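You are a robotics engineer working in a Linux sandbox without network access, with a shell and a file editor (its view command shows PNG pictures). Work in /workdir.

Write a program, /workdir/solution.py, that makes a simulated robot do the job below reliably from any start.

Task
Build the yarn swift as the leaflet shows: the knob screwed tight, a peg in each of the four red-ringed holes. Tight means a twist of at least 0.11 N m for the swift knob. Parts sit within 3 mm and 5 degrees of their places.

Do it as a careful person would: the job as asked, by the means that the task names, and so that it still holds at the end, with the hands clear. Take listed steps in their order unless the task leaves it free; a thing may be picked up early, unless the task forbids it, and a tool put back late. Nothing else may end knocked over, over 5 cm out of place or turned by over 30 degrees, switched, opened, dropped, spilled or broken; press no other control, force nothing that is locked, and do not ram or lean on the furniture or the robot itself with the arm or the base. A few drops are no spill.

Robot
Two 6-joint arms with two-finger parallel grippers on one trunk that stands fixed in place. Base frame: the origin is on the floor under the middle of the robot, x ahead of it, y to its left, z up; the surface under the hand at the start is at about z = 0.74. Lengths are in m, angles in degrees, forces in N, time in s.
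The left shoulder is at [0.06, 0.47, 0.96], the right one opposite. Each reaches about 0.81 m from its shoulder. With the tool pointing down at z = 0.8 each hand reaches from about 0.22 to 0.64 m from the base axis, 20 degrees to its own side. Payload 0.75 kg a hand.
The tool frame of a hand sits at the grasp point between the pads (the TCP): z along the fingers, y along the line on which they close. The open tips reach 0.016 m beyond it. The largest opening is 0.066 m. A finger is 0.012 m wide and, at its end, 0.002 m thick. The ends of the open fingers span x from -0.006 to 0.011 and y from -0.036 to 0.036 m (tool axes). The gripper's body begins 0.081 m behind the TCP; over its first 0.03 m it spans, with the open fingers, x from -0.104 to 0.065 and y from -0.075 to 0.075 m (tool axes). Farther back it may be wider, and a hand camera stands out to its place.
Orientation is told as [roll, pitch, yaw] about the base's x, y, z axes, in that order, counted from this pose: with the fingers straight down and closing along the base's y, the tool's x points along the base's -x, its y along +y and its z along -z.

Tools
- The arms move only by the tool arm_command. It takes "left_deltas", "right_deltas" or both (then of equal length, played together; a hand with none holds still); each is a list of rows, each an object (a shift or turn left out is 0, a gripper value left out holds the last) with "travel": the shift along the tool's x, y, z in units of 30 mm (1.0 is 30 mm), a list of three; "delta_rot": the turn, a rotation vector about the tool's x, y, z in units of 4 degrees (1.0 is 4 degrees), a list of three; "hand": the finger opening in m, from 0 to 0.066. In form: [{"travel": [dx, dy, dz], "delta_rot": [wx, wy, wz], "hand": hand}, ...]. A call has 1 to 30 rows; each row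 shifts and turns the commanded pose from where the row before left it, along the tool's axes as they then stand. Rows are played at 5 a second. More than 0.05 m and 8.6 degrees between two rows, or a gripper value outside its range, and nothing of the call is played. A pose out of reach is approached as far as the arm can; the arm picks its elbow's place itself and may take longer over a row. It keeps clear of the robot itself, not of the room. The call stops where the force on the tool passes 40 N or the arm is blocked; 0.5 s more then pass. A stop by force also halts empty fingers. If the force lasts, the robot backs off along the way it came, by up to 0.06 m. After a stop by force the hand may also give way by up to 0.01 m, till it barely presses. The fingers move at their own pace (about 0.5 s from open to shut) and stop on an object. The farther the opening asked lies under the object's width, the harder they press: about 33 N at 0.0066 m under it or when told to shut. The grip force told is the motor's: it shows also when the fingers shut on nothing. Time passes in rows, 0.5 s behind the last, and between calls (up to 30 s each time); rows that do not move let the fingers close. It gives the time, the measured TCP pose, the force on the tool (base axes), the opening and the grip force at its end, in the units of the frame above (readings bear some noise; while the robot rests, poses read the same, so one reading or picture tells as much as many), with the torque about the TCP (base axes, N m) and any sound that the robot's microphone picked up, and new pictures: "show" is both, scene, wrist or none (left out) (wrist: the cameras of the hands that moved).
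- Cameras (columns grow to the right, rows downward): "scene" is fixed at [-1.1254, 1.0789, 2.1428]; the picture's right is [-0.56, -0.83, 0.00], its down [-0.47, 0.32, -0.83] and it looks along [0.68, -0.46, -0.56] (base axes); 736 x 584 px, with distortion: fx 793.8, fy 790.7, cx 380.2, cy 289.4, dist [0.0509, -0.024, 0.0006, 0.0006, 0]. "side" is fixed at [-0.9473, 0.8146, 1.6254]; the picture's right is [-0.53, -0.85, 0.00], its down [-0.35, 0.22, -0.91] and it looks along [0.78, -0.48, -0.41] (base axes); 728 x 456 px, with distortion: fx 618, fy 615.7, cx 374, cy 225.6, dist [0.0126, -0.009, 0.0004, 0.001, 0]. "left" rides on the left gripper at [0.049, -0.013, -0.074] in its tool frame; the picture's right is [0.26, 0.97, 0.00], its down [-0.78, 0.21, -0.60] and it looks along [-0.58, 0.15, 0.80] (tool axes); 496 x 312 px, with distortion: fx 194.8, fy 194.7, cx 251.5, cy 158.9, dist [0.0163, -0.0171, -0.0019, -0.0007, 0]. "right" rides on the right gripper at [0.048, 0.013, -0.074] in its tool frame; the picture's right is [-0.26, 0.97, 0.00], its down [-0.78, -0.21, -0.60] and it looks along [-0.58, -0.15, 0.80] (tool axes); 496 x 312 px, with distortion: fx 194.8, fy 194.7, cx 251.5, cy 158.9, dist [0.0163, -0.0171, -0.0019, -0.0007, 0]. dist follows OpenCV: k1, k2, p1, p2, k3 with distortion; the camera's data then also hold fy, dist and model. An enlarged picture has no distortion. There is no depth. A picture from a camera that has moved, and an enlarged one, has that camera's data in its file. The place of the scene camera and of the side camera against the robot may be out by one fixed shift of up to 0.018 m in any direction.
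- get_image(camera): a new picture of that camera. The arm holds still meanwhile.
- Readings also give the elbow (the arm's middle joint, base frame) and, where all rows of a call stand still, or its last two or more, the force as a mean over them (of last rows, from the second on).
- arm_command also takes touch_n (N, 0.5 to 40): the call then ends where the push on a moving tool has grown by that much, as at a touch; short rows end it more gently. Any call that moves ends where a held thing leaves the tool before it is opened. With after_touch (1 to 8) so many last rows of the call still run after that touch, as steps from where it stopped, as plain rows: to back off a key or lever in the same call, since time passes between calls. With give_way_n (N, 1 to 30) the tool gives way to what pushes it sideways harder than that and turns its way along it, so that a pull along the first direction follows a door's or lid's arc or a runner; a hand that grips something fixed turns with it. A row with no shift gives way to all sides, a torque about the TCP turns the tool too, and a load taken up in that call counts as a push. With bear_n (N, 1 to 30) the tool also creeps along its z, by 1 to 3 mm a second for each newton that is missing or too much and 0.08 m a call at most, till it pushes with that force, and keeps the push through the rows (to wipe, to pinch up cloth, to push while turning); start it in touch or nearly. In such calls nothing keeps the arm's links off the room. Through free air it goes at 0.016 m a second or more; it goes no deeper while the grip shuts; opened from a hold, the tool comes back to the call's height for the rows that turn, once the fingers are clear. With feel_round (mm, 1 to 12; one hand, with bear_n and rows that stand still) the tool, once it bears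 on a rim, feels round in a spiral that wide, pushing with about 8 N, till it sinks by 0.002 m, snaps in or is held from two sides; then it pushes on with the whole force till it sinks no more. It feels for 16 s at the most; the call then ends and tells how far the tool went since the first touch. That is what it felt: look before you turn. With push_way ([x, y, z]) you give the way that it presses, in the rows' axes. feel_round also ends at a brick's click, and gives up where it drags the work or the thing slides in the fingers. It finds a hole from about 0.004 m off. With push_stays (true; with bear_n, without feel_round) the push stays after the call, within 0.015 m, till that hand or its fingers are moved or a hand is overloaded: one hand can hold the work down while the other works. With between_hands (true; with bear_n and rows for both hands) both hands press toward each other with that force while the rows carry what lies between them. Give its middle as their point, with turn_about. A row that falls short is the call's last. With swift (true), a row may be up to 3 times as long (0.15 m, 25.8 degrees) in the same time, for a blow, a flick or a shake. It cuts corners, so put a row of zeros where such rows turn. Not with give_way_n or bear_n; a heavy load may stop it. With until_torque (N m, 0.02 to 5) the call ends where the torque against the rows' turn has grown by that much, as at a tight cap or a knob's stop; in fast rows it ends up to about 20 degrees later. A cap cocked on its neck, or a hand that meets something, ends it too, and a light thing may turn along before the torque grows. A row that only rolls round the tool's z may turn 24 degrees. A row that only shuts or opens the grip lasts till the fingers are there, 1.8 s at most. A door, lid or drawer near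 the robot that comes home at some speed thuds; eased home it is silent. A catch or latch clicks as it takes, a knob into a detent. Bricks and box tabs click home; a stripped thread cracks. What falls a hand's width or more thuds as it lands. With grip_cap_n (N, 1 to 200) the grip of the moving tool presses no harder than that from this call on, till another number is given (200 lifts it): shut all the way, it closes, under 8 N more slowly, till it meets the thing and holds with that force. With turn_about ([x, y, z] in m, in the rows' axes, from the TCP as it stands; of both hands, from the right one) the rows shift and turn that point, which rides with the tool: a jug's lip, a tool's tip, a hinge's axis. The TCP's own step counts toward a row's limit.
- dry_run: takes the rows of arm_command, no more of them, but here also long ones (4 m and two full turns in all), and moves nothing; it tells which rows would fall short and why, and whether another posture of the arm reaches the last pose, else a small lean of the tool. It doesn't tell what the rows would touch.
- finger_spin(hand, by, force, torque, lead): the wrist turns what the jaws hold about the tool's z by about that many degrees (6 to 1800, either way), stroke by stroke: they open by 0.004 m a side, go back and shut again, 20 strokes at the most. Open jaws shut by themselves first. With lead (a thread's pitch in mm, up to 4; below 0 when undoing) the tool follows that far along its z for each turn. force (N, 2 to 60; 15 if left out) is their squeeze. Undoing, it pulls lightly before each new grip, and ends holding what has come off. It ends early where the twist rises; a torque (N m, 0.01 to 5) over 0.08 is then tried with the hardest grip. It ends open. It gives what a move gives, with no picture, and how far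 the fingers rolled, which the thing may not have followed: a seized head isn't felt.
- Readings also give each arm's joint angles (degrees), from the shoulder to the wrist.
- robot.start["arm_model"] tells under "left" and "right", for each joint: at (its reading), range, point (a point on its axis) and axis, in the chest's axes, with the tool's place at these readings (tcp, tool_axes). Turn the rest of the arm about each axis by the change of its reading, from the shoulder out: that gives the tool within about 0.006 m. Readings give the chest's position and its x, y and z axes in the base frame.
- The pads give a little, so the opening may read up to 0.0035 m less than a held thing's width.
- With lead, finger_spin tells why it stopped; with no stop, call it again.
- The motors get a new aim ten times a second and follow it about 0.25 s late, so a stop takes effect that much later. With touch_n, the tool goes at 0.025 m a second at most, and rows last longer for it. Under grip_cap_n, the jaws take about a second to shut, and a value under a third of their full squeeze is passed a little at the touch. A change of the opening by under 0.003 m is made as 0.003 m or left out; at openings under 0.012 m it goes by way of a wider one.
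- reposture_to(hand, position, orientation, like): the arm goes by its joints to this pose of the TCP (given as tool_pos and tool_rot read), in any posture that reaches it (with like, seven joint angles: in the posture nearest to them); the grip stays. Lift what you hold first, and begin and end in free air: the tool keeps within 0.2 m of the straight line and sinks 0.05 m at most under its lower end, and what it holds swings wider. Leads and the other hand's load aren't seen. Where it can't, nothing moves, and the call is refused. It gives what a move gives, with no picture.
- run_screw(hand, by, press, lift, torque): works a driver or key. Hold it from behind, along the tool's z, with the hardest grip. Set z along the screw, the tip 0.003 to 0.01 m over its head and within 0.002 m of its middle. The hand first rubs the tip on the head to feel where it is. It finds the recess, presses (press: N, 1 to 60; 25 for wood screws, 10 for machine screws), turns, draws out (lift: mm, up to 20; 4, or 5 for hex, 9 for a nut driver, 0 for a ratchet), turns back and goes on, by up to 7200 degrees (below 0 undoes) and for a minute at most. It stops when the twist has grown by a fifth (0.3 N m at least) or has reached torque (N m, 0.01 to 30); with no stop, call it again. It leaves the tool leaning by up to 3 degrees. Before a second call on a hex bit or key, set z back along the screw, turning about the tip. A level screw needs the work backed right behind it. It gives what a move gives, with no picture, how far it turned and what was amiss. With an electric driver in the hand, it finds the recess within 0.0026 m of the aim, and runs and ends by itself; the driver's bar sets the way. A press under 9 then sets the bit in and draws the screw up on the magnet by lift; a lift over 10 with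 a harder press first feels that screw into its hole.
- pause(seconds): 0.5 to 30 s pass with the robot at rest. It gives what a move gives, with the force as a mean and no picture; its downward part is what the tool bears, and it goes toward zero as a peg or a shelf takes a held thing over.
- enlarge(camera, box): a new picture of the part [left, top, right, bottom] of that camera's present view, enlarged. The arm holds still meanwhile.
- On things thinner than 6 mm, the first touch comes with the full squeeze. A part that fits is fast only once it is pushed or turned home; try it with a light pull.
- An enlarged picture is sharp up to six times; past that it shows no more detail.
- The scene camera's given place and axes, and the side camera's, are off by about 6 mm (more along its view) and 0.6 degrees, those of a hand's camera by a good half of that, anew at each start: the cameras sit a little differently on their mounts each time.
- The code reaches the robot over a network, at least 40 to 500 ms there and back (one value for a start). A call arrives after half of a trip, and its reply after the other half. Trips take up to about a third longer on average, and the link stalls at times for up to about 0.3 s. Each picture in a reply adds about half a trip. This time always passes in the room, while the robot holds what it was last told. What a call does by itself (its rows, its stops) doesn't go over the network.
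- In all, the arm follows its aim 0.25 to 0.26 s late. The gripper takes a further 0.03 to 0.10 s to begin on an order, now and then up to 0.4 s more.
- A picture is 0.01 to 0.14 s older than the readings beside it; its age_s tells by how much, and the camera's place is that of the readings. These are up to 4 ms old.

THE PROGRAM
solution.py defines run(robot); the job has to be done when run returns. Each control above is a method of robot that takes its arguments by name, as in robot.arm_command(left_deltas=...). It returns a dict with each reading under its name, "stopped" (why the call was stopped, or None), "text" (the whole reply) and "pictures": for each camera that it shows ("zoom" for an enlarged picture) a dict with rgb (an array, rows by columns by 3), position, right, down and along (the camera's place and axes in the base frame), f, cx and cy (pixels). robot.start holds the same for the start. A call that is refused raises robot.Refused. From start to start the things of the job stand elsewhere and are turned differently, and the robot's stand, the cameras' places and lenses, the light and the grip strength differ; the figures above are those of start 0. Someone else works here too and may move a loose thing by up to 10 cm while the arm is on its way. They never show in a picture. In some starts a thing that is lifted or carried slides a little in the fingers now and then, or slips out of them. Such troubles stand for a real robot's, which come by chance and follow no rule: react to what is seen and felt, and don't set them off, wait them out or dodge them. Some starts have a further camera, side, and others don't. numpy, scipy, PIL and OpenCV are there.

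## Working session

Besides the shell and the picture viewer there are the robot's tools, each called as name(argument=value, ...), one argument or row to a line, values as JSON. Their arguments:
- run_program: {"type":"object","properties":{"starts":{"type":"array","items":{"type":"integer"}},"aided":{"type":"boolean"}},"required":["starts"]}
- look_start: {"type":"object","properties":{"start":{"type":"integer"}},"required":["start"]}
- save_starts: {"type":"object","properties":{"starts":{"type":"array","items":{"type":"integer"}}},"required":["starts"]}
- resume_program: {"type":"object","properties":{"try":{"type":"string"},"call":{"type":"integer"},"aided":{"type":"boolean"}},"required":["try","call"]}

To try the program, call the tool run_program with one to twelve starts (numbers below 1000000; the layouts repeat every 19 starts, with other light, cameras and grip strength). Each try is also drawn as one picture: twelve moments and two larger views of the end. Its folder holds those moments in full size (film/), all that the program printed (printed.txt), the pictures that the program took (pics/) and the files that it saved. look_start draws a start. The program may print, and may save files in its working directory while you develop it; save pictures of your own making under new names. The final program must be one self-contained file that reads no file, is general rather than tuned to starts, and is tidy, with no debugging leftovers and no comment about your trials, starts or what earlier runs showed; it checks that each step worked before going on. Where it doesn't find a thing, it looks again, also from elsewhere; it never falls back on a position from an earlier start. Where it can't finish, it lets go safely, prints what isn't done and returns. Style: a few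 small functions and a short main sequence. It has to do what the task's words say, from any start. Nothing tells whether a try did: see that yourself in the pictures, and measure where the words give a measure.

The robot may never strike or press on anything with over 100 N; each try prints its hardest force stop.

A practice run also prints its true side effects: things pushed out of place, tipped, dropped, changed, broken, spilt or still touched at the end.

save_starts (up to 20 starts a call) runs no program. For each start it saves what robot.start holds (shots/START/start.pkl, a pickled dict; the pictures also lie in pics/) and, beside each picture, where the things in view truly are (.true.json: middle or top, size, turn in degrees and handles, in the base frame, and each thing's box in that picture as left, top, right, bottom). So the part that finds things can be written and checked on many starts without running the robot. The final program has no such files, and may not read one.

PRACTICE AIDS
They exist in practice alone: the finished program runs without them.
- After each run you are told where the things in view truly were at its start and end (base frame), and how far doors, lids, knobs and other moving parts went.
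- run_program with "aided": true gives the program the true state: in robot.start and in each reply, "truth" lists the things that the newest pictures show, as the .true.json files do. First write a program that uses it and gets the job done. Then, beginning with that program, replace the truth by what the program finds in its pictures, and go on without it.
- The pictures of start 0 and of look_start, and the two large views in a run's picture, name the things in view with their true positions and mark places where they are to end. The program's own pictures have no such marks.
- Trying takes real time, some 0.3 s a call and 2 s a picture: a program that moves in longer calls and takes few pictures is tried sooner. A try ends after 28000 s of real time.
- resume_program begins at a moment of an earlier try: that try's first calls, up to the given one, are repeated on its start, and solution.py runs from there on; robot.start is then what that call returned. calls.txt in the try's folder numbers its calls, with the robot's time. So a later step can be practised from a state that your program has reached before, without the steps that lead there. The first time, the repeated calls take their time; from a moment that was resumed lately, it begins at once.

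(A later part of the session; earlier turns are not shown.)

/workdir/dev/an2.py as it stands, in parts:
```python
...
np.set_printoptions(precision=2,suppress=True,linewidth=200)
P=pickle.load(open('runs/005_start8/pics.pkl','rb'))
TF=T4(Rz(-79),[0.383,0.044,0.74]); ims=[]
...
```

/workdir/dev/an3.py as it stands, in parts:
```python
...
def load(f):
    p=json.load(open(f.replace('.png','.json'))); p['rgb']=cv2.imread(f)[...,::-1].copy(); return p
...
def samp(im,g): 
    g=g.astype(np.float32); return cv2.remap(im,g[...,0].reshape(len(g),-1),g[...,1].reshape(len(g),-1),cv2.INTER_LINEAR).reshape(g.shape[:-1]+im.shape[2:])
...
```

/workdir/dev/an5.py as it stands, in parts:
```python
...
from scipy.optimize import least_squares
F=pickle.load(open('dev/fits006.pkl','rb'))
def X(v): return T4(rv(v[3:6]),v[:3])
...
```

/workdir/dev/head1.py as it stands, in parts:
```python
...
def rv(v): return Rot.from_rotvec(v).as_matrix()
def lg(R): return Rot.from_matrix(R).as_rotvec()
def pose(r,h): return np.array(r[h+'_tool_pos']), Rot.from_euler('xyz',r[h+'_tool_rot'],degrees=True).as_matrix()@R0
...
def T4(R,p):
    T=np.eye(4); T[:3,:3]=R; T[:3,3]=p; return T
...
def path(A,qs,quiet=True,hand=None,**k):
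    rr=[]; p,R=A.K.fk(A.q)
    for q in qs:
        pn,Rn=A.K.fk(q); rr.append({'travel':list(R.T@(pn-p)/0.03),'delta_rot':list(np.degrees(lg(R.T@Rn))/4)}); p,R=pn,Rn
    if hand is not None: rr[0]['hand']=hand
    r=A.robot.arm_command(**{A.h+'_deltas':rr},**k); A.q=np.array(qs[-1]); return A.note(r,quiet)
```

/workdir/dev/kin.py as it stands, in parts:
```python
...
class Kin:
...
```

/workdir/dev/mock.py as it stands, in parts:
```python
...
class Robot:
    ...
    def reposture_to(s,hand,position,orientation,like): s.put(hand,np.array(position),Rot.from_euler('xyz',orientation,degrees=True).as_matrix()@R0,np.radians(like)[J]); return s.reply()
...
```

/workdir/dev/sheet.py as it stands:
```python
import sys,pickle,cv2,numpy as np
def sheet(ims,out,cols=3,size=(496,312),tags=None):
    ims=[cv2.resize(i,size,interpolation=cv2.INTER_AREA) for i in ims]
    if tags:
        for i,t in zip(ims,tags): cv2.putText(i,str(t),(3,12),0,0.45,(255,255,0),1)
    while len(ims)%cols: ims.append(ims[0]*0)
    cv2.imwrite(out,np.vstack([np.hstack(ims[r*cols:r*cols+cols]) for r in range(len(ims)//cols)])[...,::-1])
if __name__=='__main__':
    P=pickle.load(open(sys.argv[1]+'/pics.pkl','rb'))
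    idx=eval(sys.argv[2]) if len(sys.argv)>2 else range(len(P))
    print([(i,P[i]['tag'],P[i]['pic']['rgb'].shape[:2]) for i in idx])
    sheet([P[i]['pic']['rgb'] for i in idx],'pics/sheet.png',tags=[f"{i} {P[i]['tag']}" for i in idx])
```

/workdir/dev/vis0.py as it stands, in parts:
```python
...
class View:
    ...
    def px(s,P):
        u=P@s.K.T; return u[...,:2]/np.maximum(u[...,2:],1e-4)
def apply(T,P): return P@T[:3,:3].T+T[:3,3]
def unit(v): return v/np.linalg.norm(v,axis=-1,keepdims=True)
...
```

```bash
cd /workdir; head -n 14 runs/007_start8/log.txt | tail -n 11 | cut -c1-150;  grep -h '^down\|^shake\|^ramp' runs/007*/log.txt | sed 's/  */ /g'
```

```text
t: 8.9
left_tool_pos: [0.296, 0.5495, 1.0131]
left_tool_rot: [-1.3, 0.0, -0.1]
left_force: [-2.9, -1.8, -2.5]
left_wrist_torque: [0.04, -0.09, 0.02]
left_opening: 0.0659
left_grip_force: 0.0
left_joint angles: [-19.6, -19.7, 0.0, 119.2, 1.2, 81.0, -20.0]
left_elbow: [0.0168, 0.4551, 1.263]
right_tool_pos: [0.3583, -0.0025, 0.902]
right_tool_rot: [-0.2, 1.1, 49.8]
down fast [-1.7 -1.8 -5.9] [-1.7 -1.9 -6.3] [-0.08 -0.44 -0.39 0.09 0.02 -0.19]
down fast [-1.2 -0.8 -3.3] [-1.2 -0.8 -3.7] [-0.09 -0.63 0.47 0.09 -0.66 -0.21]
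down fast [-1.5 -1.4 -5. ] [-1.6 -1.6 -6. ] [-0.08 -0.6 -0.03 0.08 -0.29 -0.19]
down fast [-1.9 -2.9 -8.8] [-1.9 -3. -9.1] [-0.02 -0.6 -0.63 0.05 0.12 -0.13]
down slow [-1. -1.5 -5.7] [-1. -1.5 -6. ] [-0.03 -0.72 0.19 0.08 -0.39 -0.15]
down slow [-1.1 -2.1 -5.4] [-1.2 -2.2 -5.8] [-0.01 -0.51 -0.16 0.08 -0.24 -0.12]
down slow [-1.8 -3.2 -8.2] [-1.9 -3.2 -8.3] [-0. -0.61 -0.48 0.04 -0.13 -0.01]
down slow [-1. -2.4 -6. ] [-1.1 -2.5 -6.2] [ 0.02 -0.58 -0.12 0.07 -0.32 0.01]
shake 12 [ -3.1 -3.2 -15.3] [-0.11 -1.53 -0.1 0.04 -0.29 -0.21]
shake 12 [ -2.5 -3.8 -14.4] [-0.06 -1.34 -0.28 0.16 -0.21 -0.19]
shake 12 [ -3.5 -3.6 -14.4] [-0.13 -1.22 -0.5 0.06 -0.1 -0.23]
shake 12 [-2.3 -2.8 -8.8] [-0.05 -0.86 -0.09 0.01 -0.46 -0.15]
shake 28 [ -2.7 -3.1 -12.2] [-0.02 -1.11 -0.29 -0.11 -0.2 -0.1 ]
shake 28 [ -3. -4.5 -16.2] [-0.05 -1.69 0.02 0.1 -0.67 0.04]
shake 28 [ -2.5 -3.8 -17.3] [ 0.01 -1.59 -0.38 -0.06 0.06 -0.17]
shake 28 [ -1.8 -1.9 -11. ] [-0.02 -1.26 0.24 -0.08 -0.38 -0. ]
ramp 0 0.08 [ 0. -0. 0.02 0.15 0.18 0.31 0.33 0.52 0.52 0.52 0.52 0.38 0.36 0.28 0.22 0.1 0.05 -0.02 -0.1 -0.25 -0.3 -0.34 -0.53 -0.58] others [0.13 0.32 0.06 0.39 0.09]
ramp 1 0.3 [-0.01 -0.04 -0.01 0.12 0.25 0.23 1.2 1.22 1.32 1.3 1.34 1.33 1.34 1.33 1.27 1.08 0.54 0.11 0.08 -0.42 -0.38 -1.1 -1.15 -1.34] others [0.23 0.9 0.18 0.72 0.27]
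down fast [ 0.2 -1.1 -3.6] [ 0. -1.2 -5.5] [ 0.04 -0.91 0.65 0.08 -0.66 -0.08]
down fast [ 0.5 -0.6 -3.9] [ 0.5 -0.6 -5.6] [ 0.08 -1.02 0.85 -0.01 -0.63 -0.02]
down fast [-0.3 -1.6 -8.1] [-0.3 -1.7 -8.4] [ 0.05 -1.1 0.45 0.06 -0.47 -0.06]
down fast [ 0.8 0.3 -3.9] [ 0.8 0.3 -4.1] [ 0.05 -1.11 1.3 0.01 -0.9 -0.05]
down slow [ -1.1 -3. -10.4] [ -1.2 -3. -10.5] [ 0.06 -1.07 -0.02 0.02 -0.32 -0.04]
down slow [-0.5 -1.1 -5.4] [-0.5 -1.1 -5.7] [ 0.02 -0.76 0.33 -0.01 -0.38 -0.08]
down slow [-1.5 -3. -7.9] [-1.6 -3. -8.1] [ 0.05 -0.67 -0.31 -0.06 -0.22 -0.04]
down slow [-0.8 -1.6 -5.9] [-0.8 -1.6 -6.1] [ 0.03 -0.72 0.17 -0.02 -0.36 -0.07]
shake 12 [ -2.5 -2.2 -10.3] [-0.1 -0.96 -0.19 0.03 -0.16 -0.21]
shake 12 [ -2.1 -4.4 -15. ] [ 0.08 -1.36 -0.35 -0.05 -0.19 0.09]
shake 12 [ -2.9 -3.9 -11.2] [-0.01 -0.64 -0.97 -0.08 0.22 0.21]
shake 12 [ -4.9 -4.8 -17.2] [-0.17 -1.11 -1.28 0.03 0.36 -0.27]
shake 28 [ -2.8 -3.3 -14.6] [-0.05 -1.39 -0.21 -0.03 -0.2 0.06]
shake 28 [ -2. -3.3 -13.9] [-0.02 -1.39 -0.09 0.08 -0.25 -0.03]
shake 28 [ -3.3 -3.7 -18.1] [-0.09 -1.74 -0.24 0.02 -0.14 -0.09]
shake 28 [ -2.3 -3.3 -11.3] [-0.04 -1.19 0.04 0.07 -0.58 -0.25]
ramp 0 0.08 [-0.01 0.07 0.07 0.17 0.24 0.43 0.47 0.65 0.66 0.67 0.66 0.65 0.48 0.33 0.21 0.16 0.08 0.01 -0.02 -0.08 -0.19 -0.26 -0.41 -0.44] others [0.23 0.64 0.1 0.95 0.29]
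ramp 1 0.3 [-0.01 -0.01 -0.13 -0.11 -0.11 0.35 0.53 1.03 0.99 0.93 0.97 0.97 1.02 1.04 0.45 0.33 -0.17 -0.28 -0.33 -0.83 -1.03 -1.29 -1.79 -1.78] others [0.06 1.08 0.23 0.95 0.14]
```

```bash
cd /workdir
cat > dev/an6.py <<'EOF'
import sys; sys.path.insert(0,'dev')
from an3 import *
ims=[]
for st in (8,7,13,10):
    fs=sorted(glob.glob(f'runs/006_start{st}/pics/*_left.png'))[1:9]
    im=np.max([View(load(f)).rgb for f in fs],0); ims.append(im[70:210,120:380])
sheet(ims,'pics/sheet.png',cols=2,size=(650,350))
S=pickle.load(open('shots/8/start.pkl','rb'))
for st in range(0,19,6):
  S=pickle.load(open(f'shots/{st}/start.pkl','rb'))
  for h in ('left','right'):
    M=np.linalg.inv(T4(*pose(S,h)[::-1]))@View(S['pictures'][h]).T; print(h,M[:3,3]*1000,np.degrees(lg(M[:3,:3])),S['pictures'][h]['cx'],S['pictures'][h]['dist'][:2])
EOF
timeout 100 python3 dev/an6.py
```

```text
left [ 48.17 -12.64 -73.85] [-31.24 -23.97  72.31] 251.5 [ 0.02 -0.02]
right [ 48.47  13.06 -74.03] [-25.75 -33.28 100.73] 251.5 [ 0.02 -0.02]
left [ 47.57 -12.92 -73.58] [-31.13 -23.89  72.45] 251.5 [ 0.02 -0.02]
right [ 48.73  12.92 -73.81] [-25.65 -33.27 100.8 ] 251.5 [ 0.02 -0.02]
left [ 48.38 -11.79 -73.87] [-31.14 -24.04  72.35] 251.5 [ 0.02 -0.02]
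right [ 48.95  12.77 -73.78] [-25.73 -33.45 100.71] 251.5 [ 0.02 -0.02]
left [ 48.9  -12.24 -73.75] [-31.09 -23.99  72.41] 251.5 [ 0.02 -0.02]
right [ 46.9   12.11 -71.34] [-25.71 -33.34 100.72] 251.5 [ 0.02 -0.02]
```

View /workdir/pics/sheet.png

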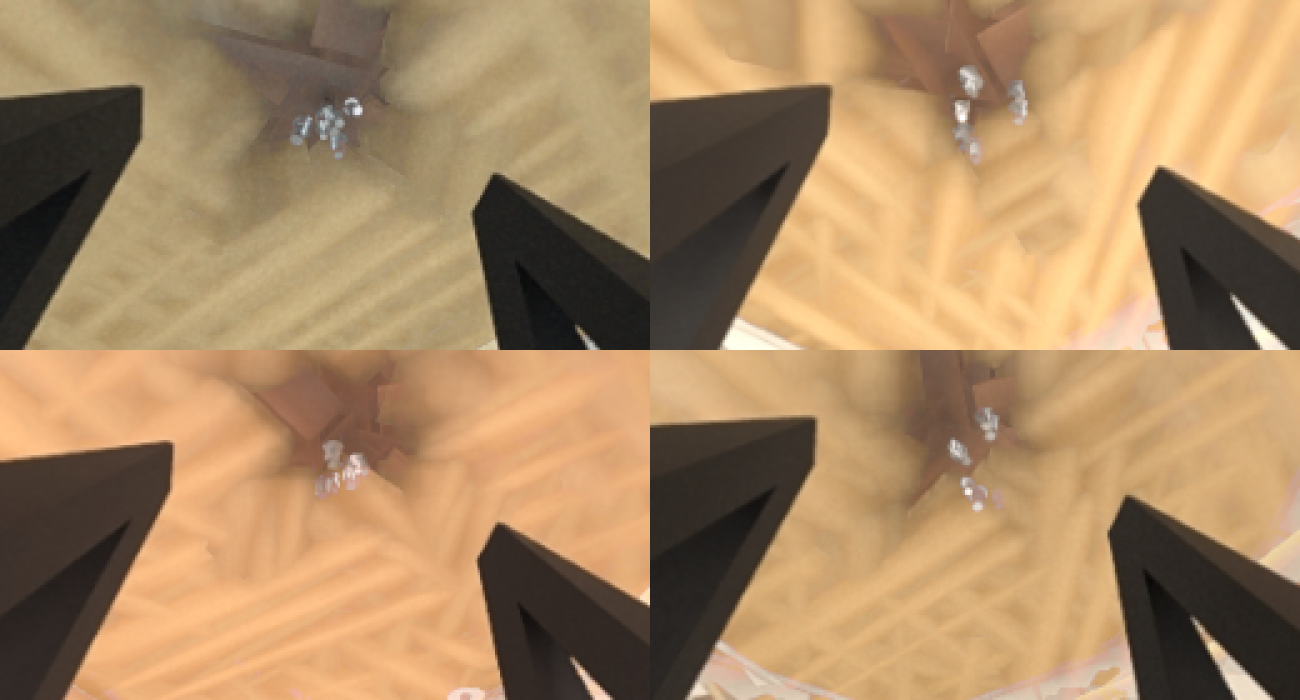

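```bash
cd /workdir; cat > dev/an7.py <<'EOF'
import sys; sys.path.insert(0,'dev')
from an3 import *
def corners(g,guess):
    out=[]
    for pts in guess:
        pts=np.array(pts,float)
        for w in (6,3,2):
            lines=[]
            for i,(a,b) in enumerate(zip(pts[:-1],pts[1:])):
                t=unit(b-a); n=np.array([-t[1],t[0]]); Lh=np.linalg.norm(b-a)
                u=a+np.linspace(2.5,Lh-2.5,12)[:,None]*t; s=np.arange(-w,w+.01,0.25)
                pr=samp(g,u[:,None]+s[None,:,None]*n); d=np.abs(np.diff(pr,axis=1))**2
                p=u+((d*(s[1:]+s[:-1])/2).sum(1)/d.sum(1))[:,None]*n
                vx,vy,x,y=cv2.fitLine(p.astype(np.float32),cv2.DIST_HUBER,0,.01,.01).ravel(); lines.append(np.cross([x,y,1],[x+vx,y+vy,1]))
            new=[np.cross(lines[i],lines[i+1]) for i in range(2)]; new=[c[:2]/c[2] for c in new]
            on=lambda l,p:p-l[:2]*(l@[*p,1])/(l[:2]@l[:2])
            pts=np.array([on(lines[0],pts[0]),*new,on(lines[2],pts[3])])
        out.append(pts)
    return np.array(out)
G={8:[(142,87),(142,133),(497,173),(473,213)],7:[(180,87),(180,130),(510,167),(488,205)],13:[(172,92),(172,135),(498,172),(478,208)],10:[(165,67),(165,110),(478,145),(458,183)]}
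mount={8:([1.85,-4.42,9.57],[-0.15,0.19,0.13]),7:([-2.91,-3.29,4.37],[-0.14,0.21,0.21]),13:([-1.37,-4.69,2.71],[-0.23,0.13,0.13]),10:([2.4,1.4,-2.23],[-0.37,0.01,0.01])}
F=pickle.load(open('dev/fits006.pkl','rb'))
for st in G:
    vs=[View(load(f)) for f in sorted(glob.glob(f'runs/006_start{st}/pics/*_left.png'))[1:9]]; v=vs[0]
    g=np.max([x.rgb for x in vs],0).astype(np.float32).mean(2); c=np.array(G[st])/2.5+[120,70]
    C=corners(g,[[c[0]+[-30,3],c[0],c[1],c[1]+[-15,26]],[c[2]+[25,17],c[2],c[3],c[3]+[5,30]]])
    M=F[st][0]['M']@T4(rv(np.radians(mount[st][1])),np.array(mount[st][0])/1000)
    d=np.c_[C.reshape(-1,2),np.ones(8)]@np.linalg.inv(v.K).T@M[:3,:3].T; o=M[:3,3]
    print(st,C[:,1:3].reshape(-1)); print('  z=16',((o+d*((0.016-o[2])/d[:,2:]))*1000)[[1,2,5,6],:2].ravel())
    y=np.repeat([-0.033,0.033],4); print('  y=33',((o+d*((y-o[1])/d[:,1])[:,None])*1000)[:,[0,2]].ravel())
P=pickle.load(open('runs/005_start8/pics.pkl','rb'))
for p in P[:8]: print((np.linalg.inv(T4(*pose(p['r'],p['h'])[::-1]))@View(p['pic']).T)[:3,3]*1000, p['pic']['f'],p['pic']['cx'],p['pic']['cy'])
EOF
timeout 100 python3 dev/an7.py
```

```text
8 [176.6  103.27 176.25 124.45 317.29 138.01 308.1  155.01]
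  z=16 [  9.14 -32.45  -0.96 -32.27   8.8   32.33  -1.44  32.34]
  y=33 [ 18.75 -10.84   8.22  17.95  -2.53  18.64  -4.56   0.79  16.03  -6.48   8.21  17.25  -2.18  17.23  -5.77  -1.03]
7 [192.31 102.87 190.82 122.78 323.17 135.45 314.33 151.31]
  z=16 [ 10.38 -33.15   0.41 -33.07   9.98  30.75   0.11  30.73]
  y=33 [ 24.21 -21.17  10.73  15.23   0.61  15.66  -0.53  -4.45  15.97  -4.54   8.18  20.01  -2.18  20.05  -6.52   0.3 ]
13 [189.01 105.66 187.78 125.71 318.69 137.8  310.26 153.84]
  z=16 [ 10.56 -33.97   0.2  -33.86  10.02  30.37  -0.2   30.53]
  y=33 [ 25.38 -21.92  12.64  11.56   2.54  12.03   1.49  -6.71  16.16  -4.7    7.72  20.87  -2.92  20.56  -6.95   1.  ]
10 [186.25  95.89 185.2  115.35 310.09 126.93 302.78 142.87]
  z=16 [ 10.55 -31.51   0.31 -31.43  10.4   32.56   0.24  32.88]
  y=33 [ 21.11 -16.13   7.92  22.26  -3.22  22.64  -5.29   0.11  19.03 -11.81   9.99  16.96   0.09  16.27  -4.2   -4.67]
[ 48.   -12.61 -73.56] 194.8 251.5 158.9
[ 48.07 -12.89 -73.67] 194.8 251.5 158.9
[ 47.97 -12.98 -73.47] 605.5 191.3 467.5
[ 48.2   13.46 -71.81] 194.8 251.5 158.9
[ 49.03  12.72 -72.48] 194.8 251.5 158.9
[ 48.64  12.82 -73.54] 194.8 251.5 158.9
[ 48.64  12.82 -73.44] 604.8 83.2 395.4
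[ 48.77  13.25 -74.  ] 194.8 251.5 158.9
```

```bash
cd /workdir; cat > dev/an8.py <<'EOF'
import sys; sys.path.insert(0,'dev')
from an3 import *
np.set_printoptions(precision=3)
for h in ('left','right'):
    Ms=[]
    for st in range(19):
        S=pickle.load(open(f'shots/{st}/start.pkl','rb')); M=np.linalg.inv(T4(*pose(S,h)[::-1]))@View(S['pictures'][h]).T; Ms.append(np.r_[M[:3,3]*1000,np.degrees(lg(M[:3,:3]))])
    Ms=np.array(Ms); print(h,np.median(Ms,0),Ms.std(0)); print(Ms[[8,7,13,10]])
    print(np.round(Ms[:,2],1))
print([ (p['f'],p['cx'],p['cy']) for st in (0,5,9) for p in [pickle.load(open(f'shots/{st}/start.pkl','rb'))['pictures']['right']]])
EOF
timeout 100 python3 dev/an8.py
```

```text
left [ 48.4   -12.49  -73.751 -31.155 -23.978  72.443] [0.451 0.575 0.167 0.047 0.058 0.06 ]
[[ 48.103 -12.49  -73.806 -31.208 -24.043  72.354]
 [ 48.416 -13.559 -73.477 -31.198 -24.     72.429]
 [ 48.523 -13.538 -73.792 -31.179 -24.109  72.475]
 [ 48.403 -11.925 -73.471 -31.152 -23.976  72.5  ]]
[-73.8 -73.8 -73.8 -73.5 -73.9 -73.7 -73.6 -73.5 -73.8 -73.7 -73.5 -74.  -73.9 -73.8 -73.4 -73.7 -73.6 -73.8 -73.8]
right [ 48.675  12.754 -73.834 -25.702 -33.384 100.806] [0.502 0.239 0.687 0.057 0.068 0.062]
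[[ 48.775  12.713 -73.861 -25.752 -33.337 100.76 ]
 [ 48.53   12.991 -74.136 -25.648 -33.339 100.809]
 [ 48.359  13.12  -74.032 -25.692 -33.476 100.83 ]
 [ 48.781  12.64  -73.823 -25.621 -33.253 100.813]]
[-74.  -73.8 -73.9 -74.  -74.1 -73.9 -73.8 -74.1 -73.9 -73.8 -73.8 -73.7 -73.8 -74.  -73.6 -74.1 -72.1 -73.8 -71.3]
[(194.8, 251.5, 158.9), (194.8, 251.5, 158.9), (194.8, 251.5, 158.9)]
```

```bash
cd /workdir
cat > dev/an9.py <<'EOF'
import sys; sys.path.insert(0,'dev')
from an3 import *
def rect(v,o,ex,ey,xr,yr,res):
    xs=np.arange(*xr,res); ys=np.arange(*yr,res)
    P=np.array(o)+xs[None,:,None]*ex+ys[:,None,None]*ey
    im=samp(v.rgb,v.px(apply(np.linalg.inv(v.T),P))).copy()
    for i,x in enumerate(xs):
        if abs(x/0.005-round(x/0.005))<1e-6: im[:(14 if abs(x/0.01-round(x/0.01))<1e-6 else 7),i]=(0,255,255)
    for i,y in enumerate(ys):
        if abs(y/0.005-round(y/0.005))<1e-6: im[i,:(14 if abs(y/0.01-round(y/0.01))<1e-6 else 7)]=(0,255,255)
    return im
Z=lambda i:View(load(f'runs/002_start8/pics/{i:03d}_zoom.png'))
def true(v): v.T[:3,3]+=np.array([-3.16,-15.83,-15.68])/1000; v.T[:3,:3]=rv(np.radians([0.04,0.13,0.6]))@v.T[:3,:3]; return v
def side(v,p,xr,yr,res):
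    d=np.array(p)-v.T[:3,3]; ex=unit(np.cross(d,[0,0,1])); return rect(v,p,ex,np.array([0,0,-1.]),xr,yr,res)
X,Y=np.eye(3)[:2]
a=side(true(Z(6)),[0.383,0.044,0.74],(-.02,.02),(-.08,0),.000125)
b=side(true(Z(13)),[0.518,-0.466,0.74],(-.02,.02),(-.12,-.04),.000125)
c=np.vstack([rect(true(Z(8)),[0.495,0.274,0.754],-X,Y,(-.02,.02),(-.02,.02),.000125),rect(true(Z(9)),[0.495,0.34,0.762],-X,Y,(-.02,.02),(-.02,.02),.000125)])
d=np.vstack([rect(true(Z(7)),[0.432,-0.414,0.766],-X,Y,(-.02,.02),(-.02,.02),.000125),rect(true(Z(14)),[0.475,-0.304,0.762],-X,Y,(-.02,.02),(-.02,.02),.000125)])
v=true(View(pickle.load(open('shots/8/start.pkl','rb'))['pictures']['scene']))
e=rect(v,[0.495,0.274,0.762],X,Y,(-0.0,.24),(-.02,.02),.0001875)
n=min(len(x) for x in (a,b,c,d)); top=np.hstack([x[:n,:320] for x in(a,b,c,d)])
cv2.imwrite('pics/sheet.png',np.vstack([top,e[:,:1280]])[...,::-1])
EOF
timeout 100 python3 dev/an9.py
```

```text
(no output)
```

View /workdir/pics/sheet.png

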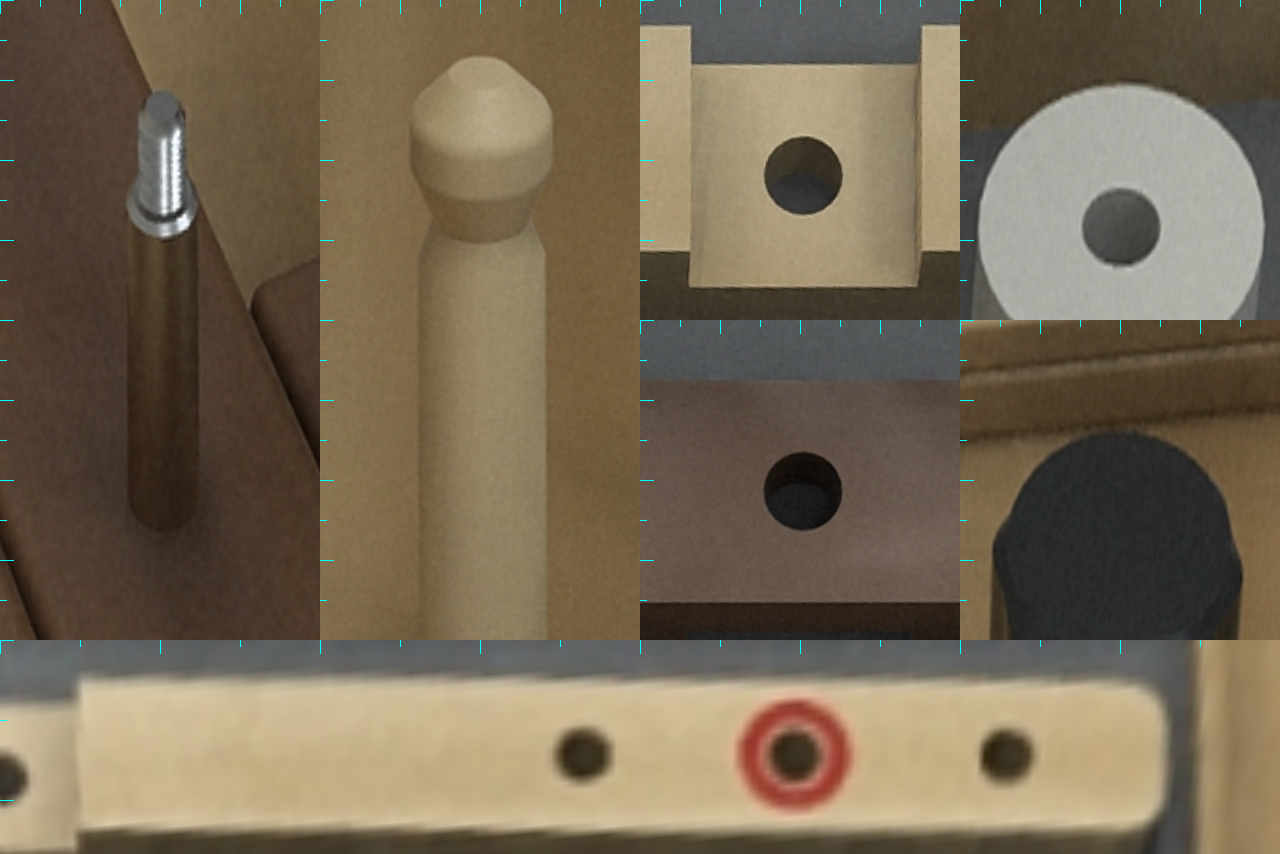

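```bash
cd /workdir
cat > dev/an10.py <<'EOF'
import sys,pickle; sys.path.insert(0,'dev')
from kin import *
np.set_printoptions(precision=1,suppress=True,linewidth=220)
S=pickle.load(open('shots/8/start.pkl','rb')); K=Kin(S,'right')
rec=pickle.load(open('runs/004_start8/rec.pkl','rb'))[2:]
rh=np.array([0.3,0.45,0]); rh/=np.linalg.norm(rh); th=np.cross([0,0,1],rh)
E=np.array([(pose(r,h)[0]-p)*1000 for h,p,R,r in rec]); C=np.array([(p-rec[0][1])*1000 for h,p,R,r in rec])
for k in (0.25,0.35):
    c=np.array(rh)-[0,0,k]; print('c cmd',C@c); print('c err',E@c)
print('t cmd',C@th); print('t err',E@th)
F=np.array([r['right_force'] for h,p,R,r in rec]); print('Fr',F@rh); print('Ft',F@th)
EOF
timeout 100 python3 dev/an10.py
```

```text
c cmd [ 0.   0.   0.6  1.1  1.7  2.2  2.8  3.3  3.9  4.4  3.9  3.3  2.8  2.2  1.7  1.1  0.6  0.  -1.7 -3.3  0.   0.8  1.7  2.5  3.3  4.2  5.   5.8  6.7  5.8  5.   4.2  3.3  2.5  1.7  0.8  0.  -2.5 -5.   0.  -0.2 -0.5 -0.7
 -1.  -1.2 -1.5 -1.7 -2.  -1.7 -1.5 -1.2 -1.  -0.7 -0.5 -0.2  0.   0.8  1.5  0. ]
c err [-2.6 -2.5 -1.9 -1.2 -0.2 -0.  -0.5  0.4  0.4 -0.1  0.3  0.8  0.7  1.3  1.6  1.1  1.7  2.1  2.   2.9  1.   0.3  0.3 -0.5 -0.4 -0.8 -1.4 -1.  -0.4  0.5  0.5  1.4  2.1  1.8  2.7  2.8  3.   3.8  4.   0.7  0.8  1.1  1.2
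  1.3  1.1  1.3  1.4  1.4  1.2  1.   0.7  1.1  0.8  0.9  0.9  0.5  0.9  0.9  0.8]
c cmd [ 0.   0.   0.6  1.1  1.7  2.2  2.8  3.3  3.9  4.4  3.9  3.3  2.8  2.2  1.7  1.1  0.6  0.  -1.7 -3.3  0.   0.8  1.7  2.5  3.3  4.2  5.   5.8  6.7  5.8  5.   4.2  3.3  2.5  1.7  0.8  0.  -2.5 -5.   0.  -0.3 -0.7 -1.
 -1.4 -1.7 -2.1 -2.4 -2.8 -2.4 -2.1 -1.7 -1.4 -1.  -0.7 -0.3  0.   1.1  2.1  0. ]
c err [-2.3 -2.3 -1.7 -1.  -0.1  0.1 -0.4  0.6  0.6  0.1  0.4  0.9  1.   1.8  2.1  1.8  2.5  2.9  3.4  4.4  2.1  1.2  0.9  0.1 -0.  -0.6 -1.2 -0.9 -0.2  0.7  0.8  1.9  2.7  2.8  3.8  4.1  4.5  5.4  5.4  1.6  1.5  1.9  2.
  2.2  2.   2.4  2.4  2.5  2.1  1.7  1.3  1.7  1.3  1.4  1.5  1.1  1.2  1.   1.6]
t cmd [ 0.   0.  -0.8 -1.7 -2.5 -3.3 -4.2 -5.  -5.8 -6.7 -5.8 -5.  -4.2 -3.3 -2.5 -1.7 -0.8  0.   2.5  5.   0.   0.6  1.1  1.7  2.2  2.8  3.3  3.9  4.4  3.9  3.3  2.8  2.2  1.7  1.1  0.6  0.  -1.7 -3.3  0.   0.   0.   0.
  0.   0.   0.   0.   0.   0.   0.   0.   0.   0.   0.   0.   0.   0.   0.   0. ]
t err [-2.1 -2.1 -1.3 -0.5  0.1 -0.4  0.4 -0.5 -0.  -0.2 -0.9 -1.8 -2.9 -3.7 -4.5 -3.7 -4.  -3.2 -2.8 -2.6 -0.3 -1.2 -1.7 -2.3 -2.9 -3.4 -3.3 -2.8 -3.5 -2.9 -2.2 -2.  -1.1 -0.7 -0.5 -0.7 -0.7 -0.6 -0.1 -3.1 -3.  -2.9 -2.4
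 -2.4 -2.3 -2.4 -2.1 -2.2 -2.1 -2.1 -2.1 -2.  -2.  -2.  -2.3 -2.  -2.2 -2.1 -2.2]
Fr [ -9.6  -8.9  -9.6  -9.1  -9.6 -10.1  -9.2  -9.4  -9.3  -7.3  -9.3   2.    4.7   5.7   7.1   7.5   8.4   8.   11.5  12.   -3.   -4.4  -5.6  -4.1  -8.6 -10.3 -10.   -9.3 -10.3  -9.7   3.7   5.4   6.5   8.3   8.1  11.
  11.2  13.1  12.4  -5.5  -5.4  -5.2  -5.   -2.5  -4.1  -3.1  -4.1   2.2  -0.8   1.2   3.    4.2   4.4   5.    6.2   7.    4.4   1.7  -2.8]
Ft [ 0.1 -0.4 -0.   0.5  0.5  0.5  0.3 -0.1  0.8  0.4  0.4  0.1 -0.4 -0.6 -1.1  0.4  0.7 -0.1  0.1  0.2 -0.1 -0.1  0.5  0.7  0.1  1.1 -0.2 -0.6 -0.1 -0.3 -0.8  0.2 -0.9  0.6 -0.1  0.8 -0.4  0.5 -0.5  0.2 -0.4 -0.2 -0.
 -0.   0.2  0.6 -0.3  0.1 -0.3 -0.6 -0.2 -0.2  0.1 -0.4 -0.4  0.2 -0.5 -0.2  0.3]
```

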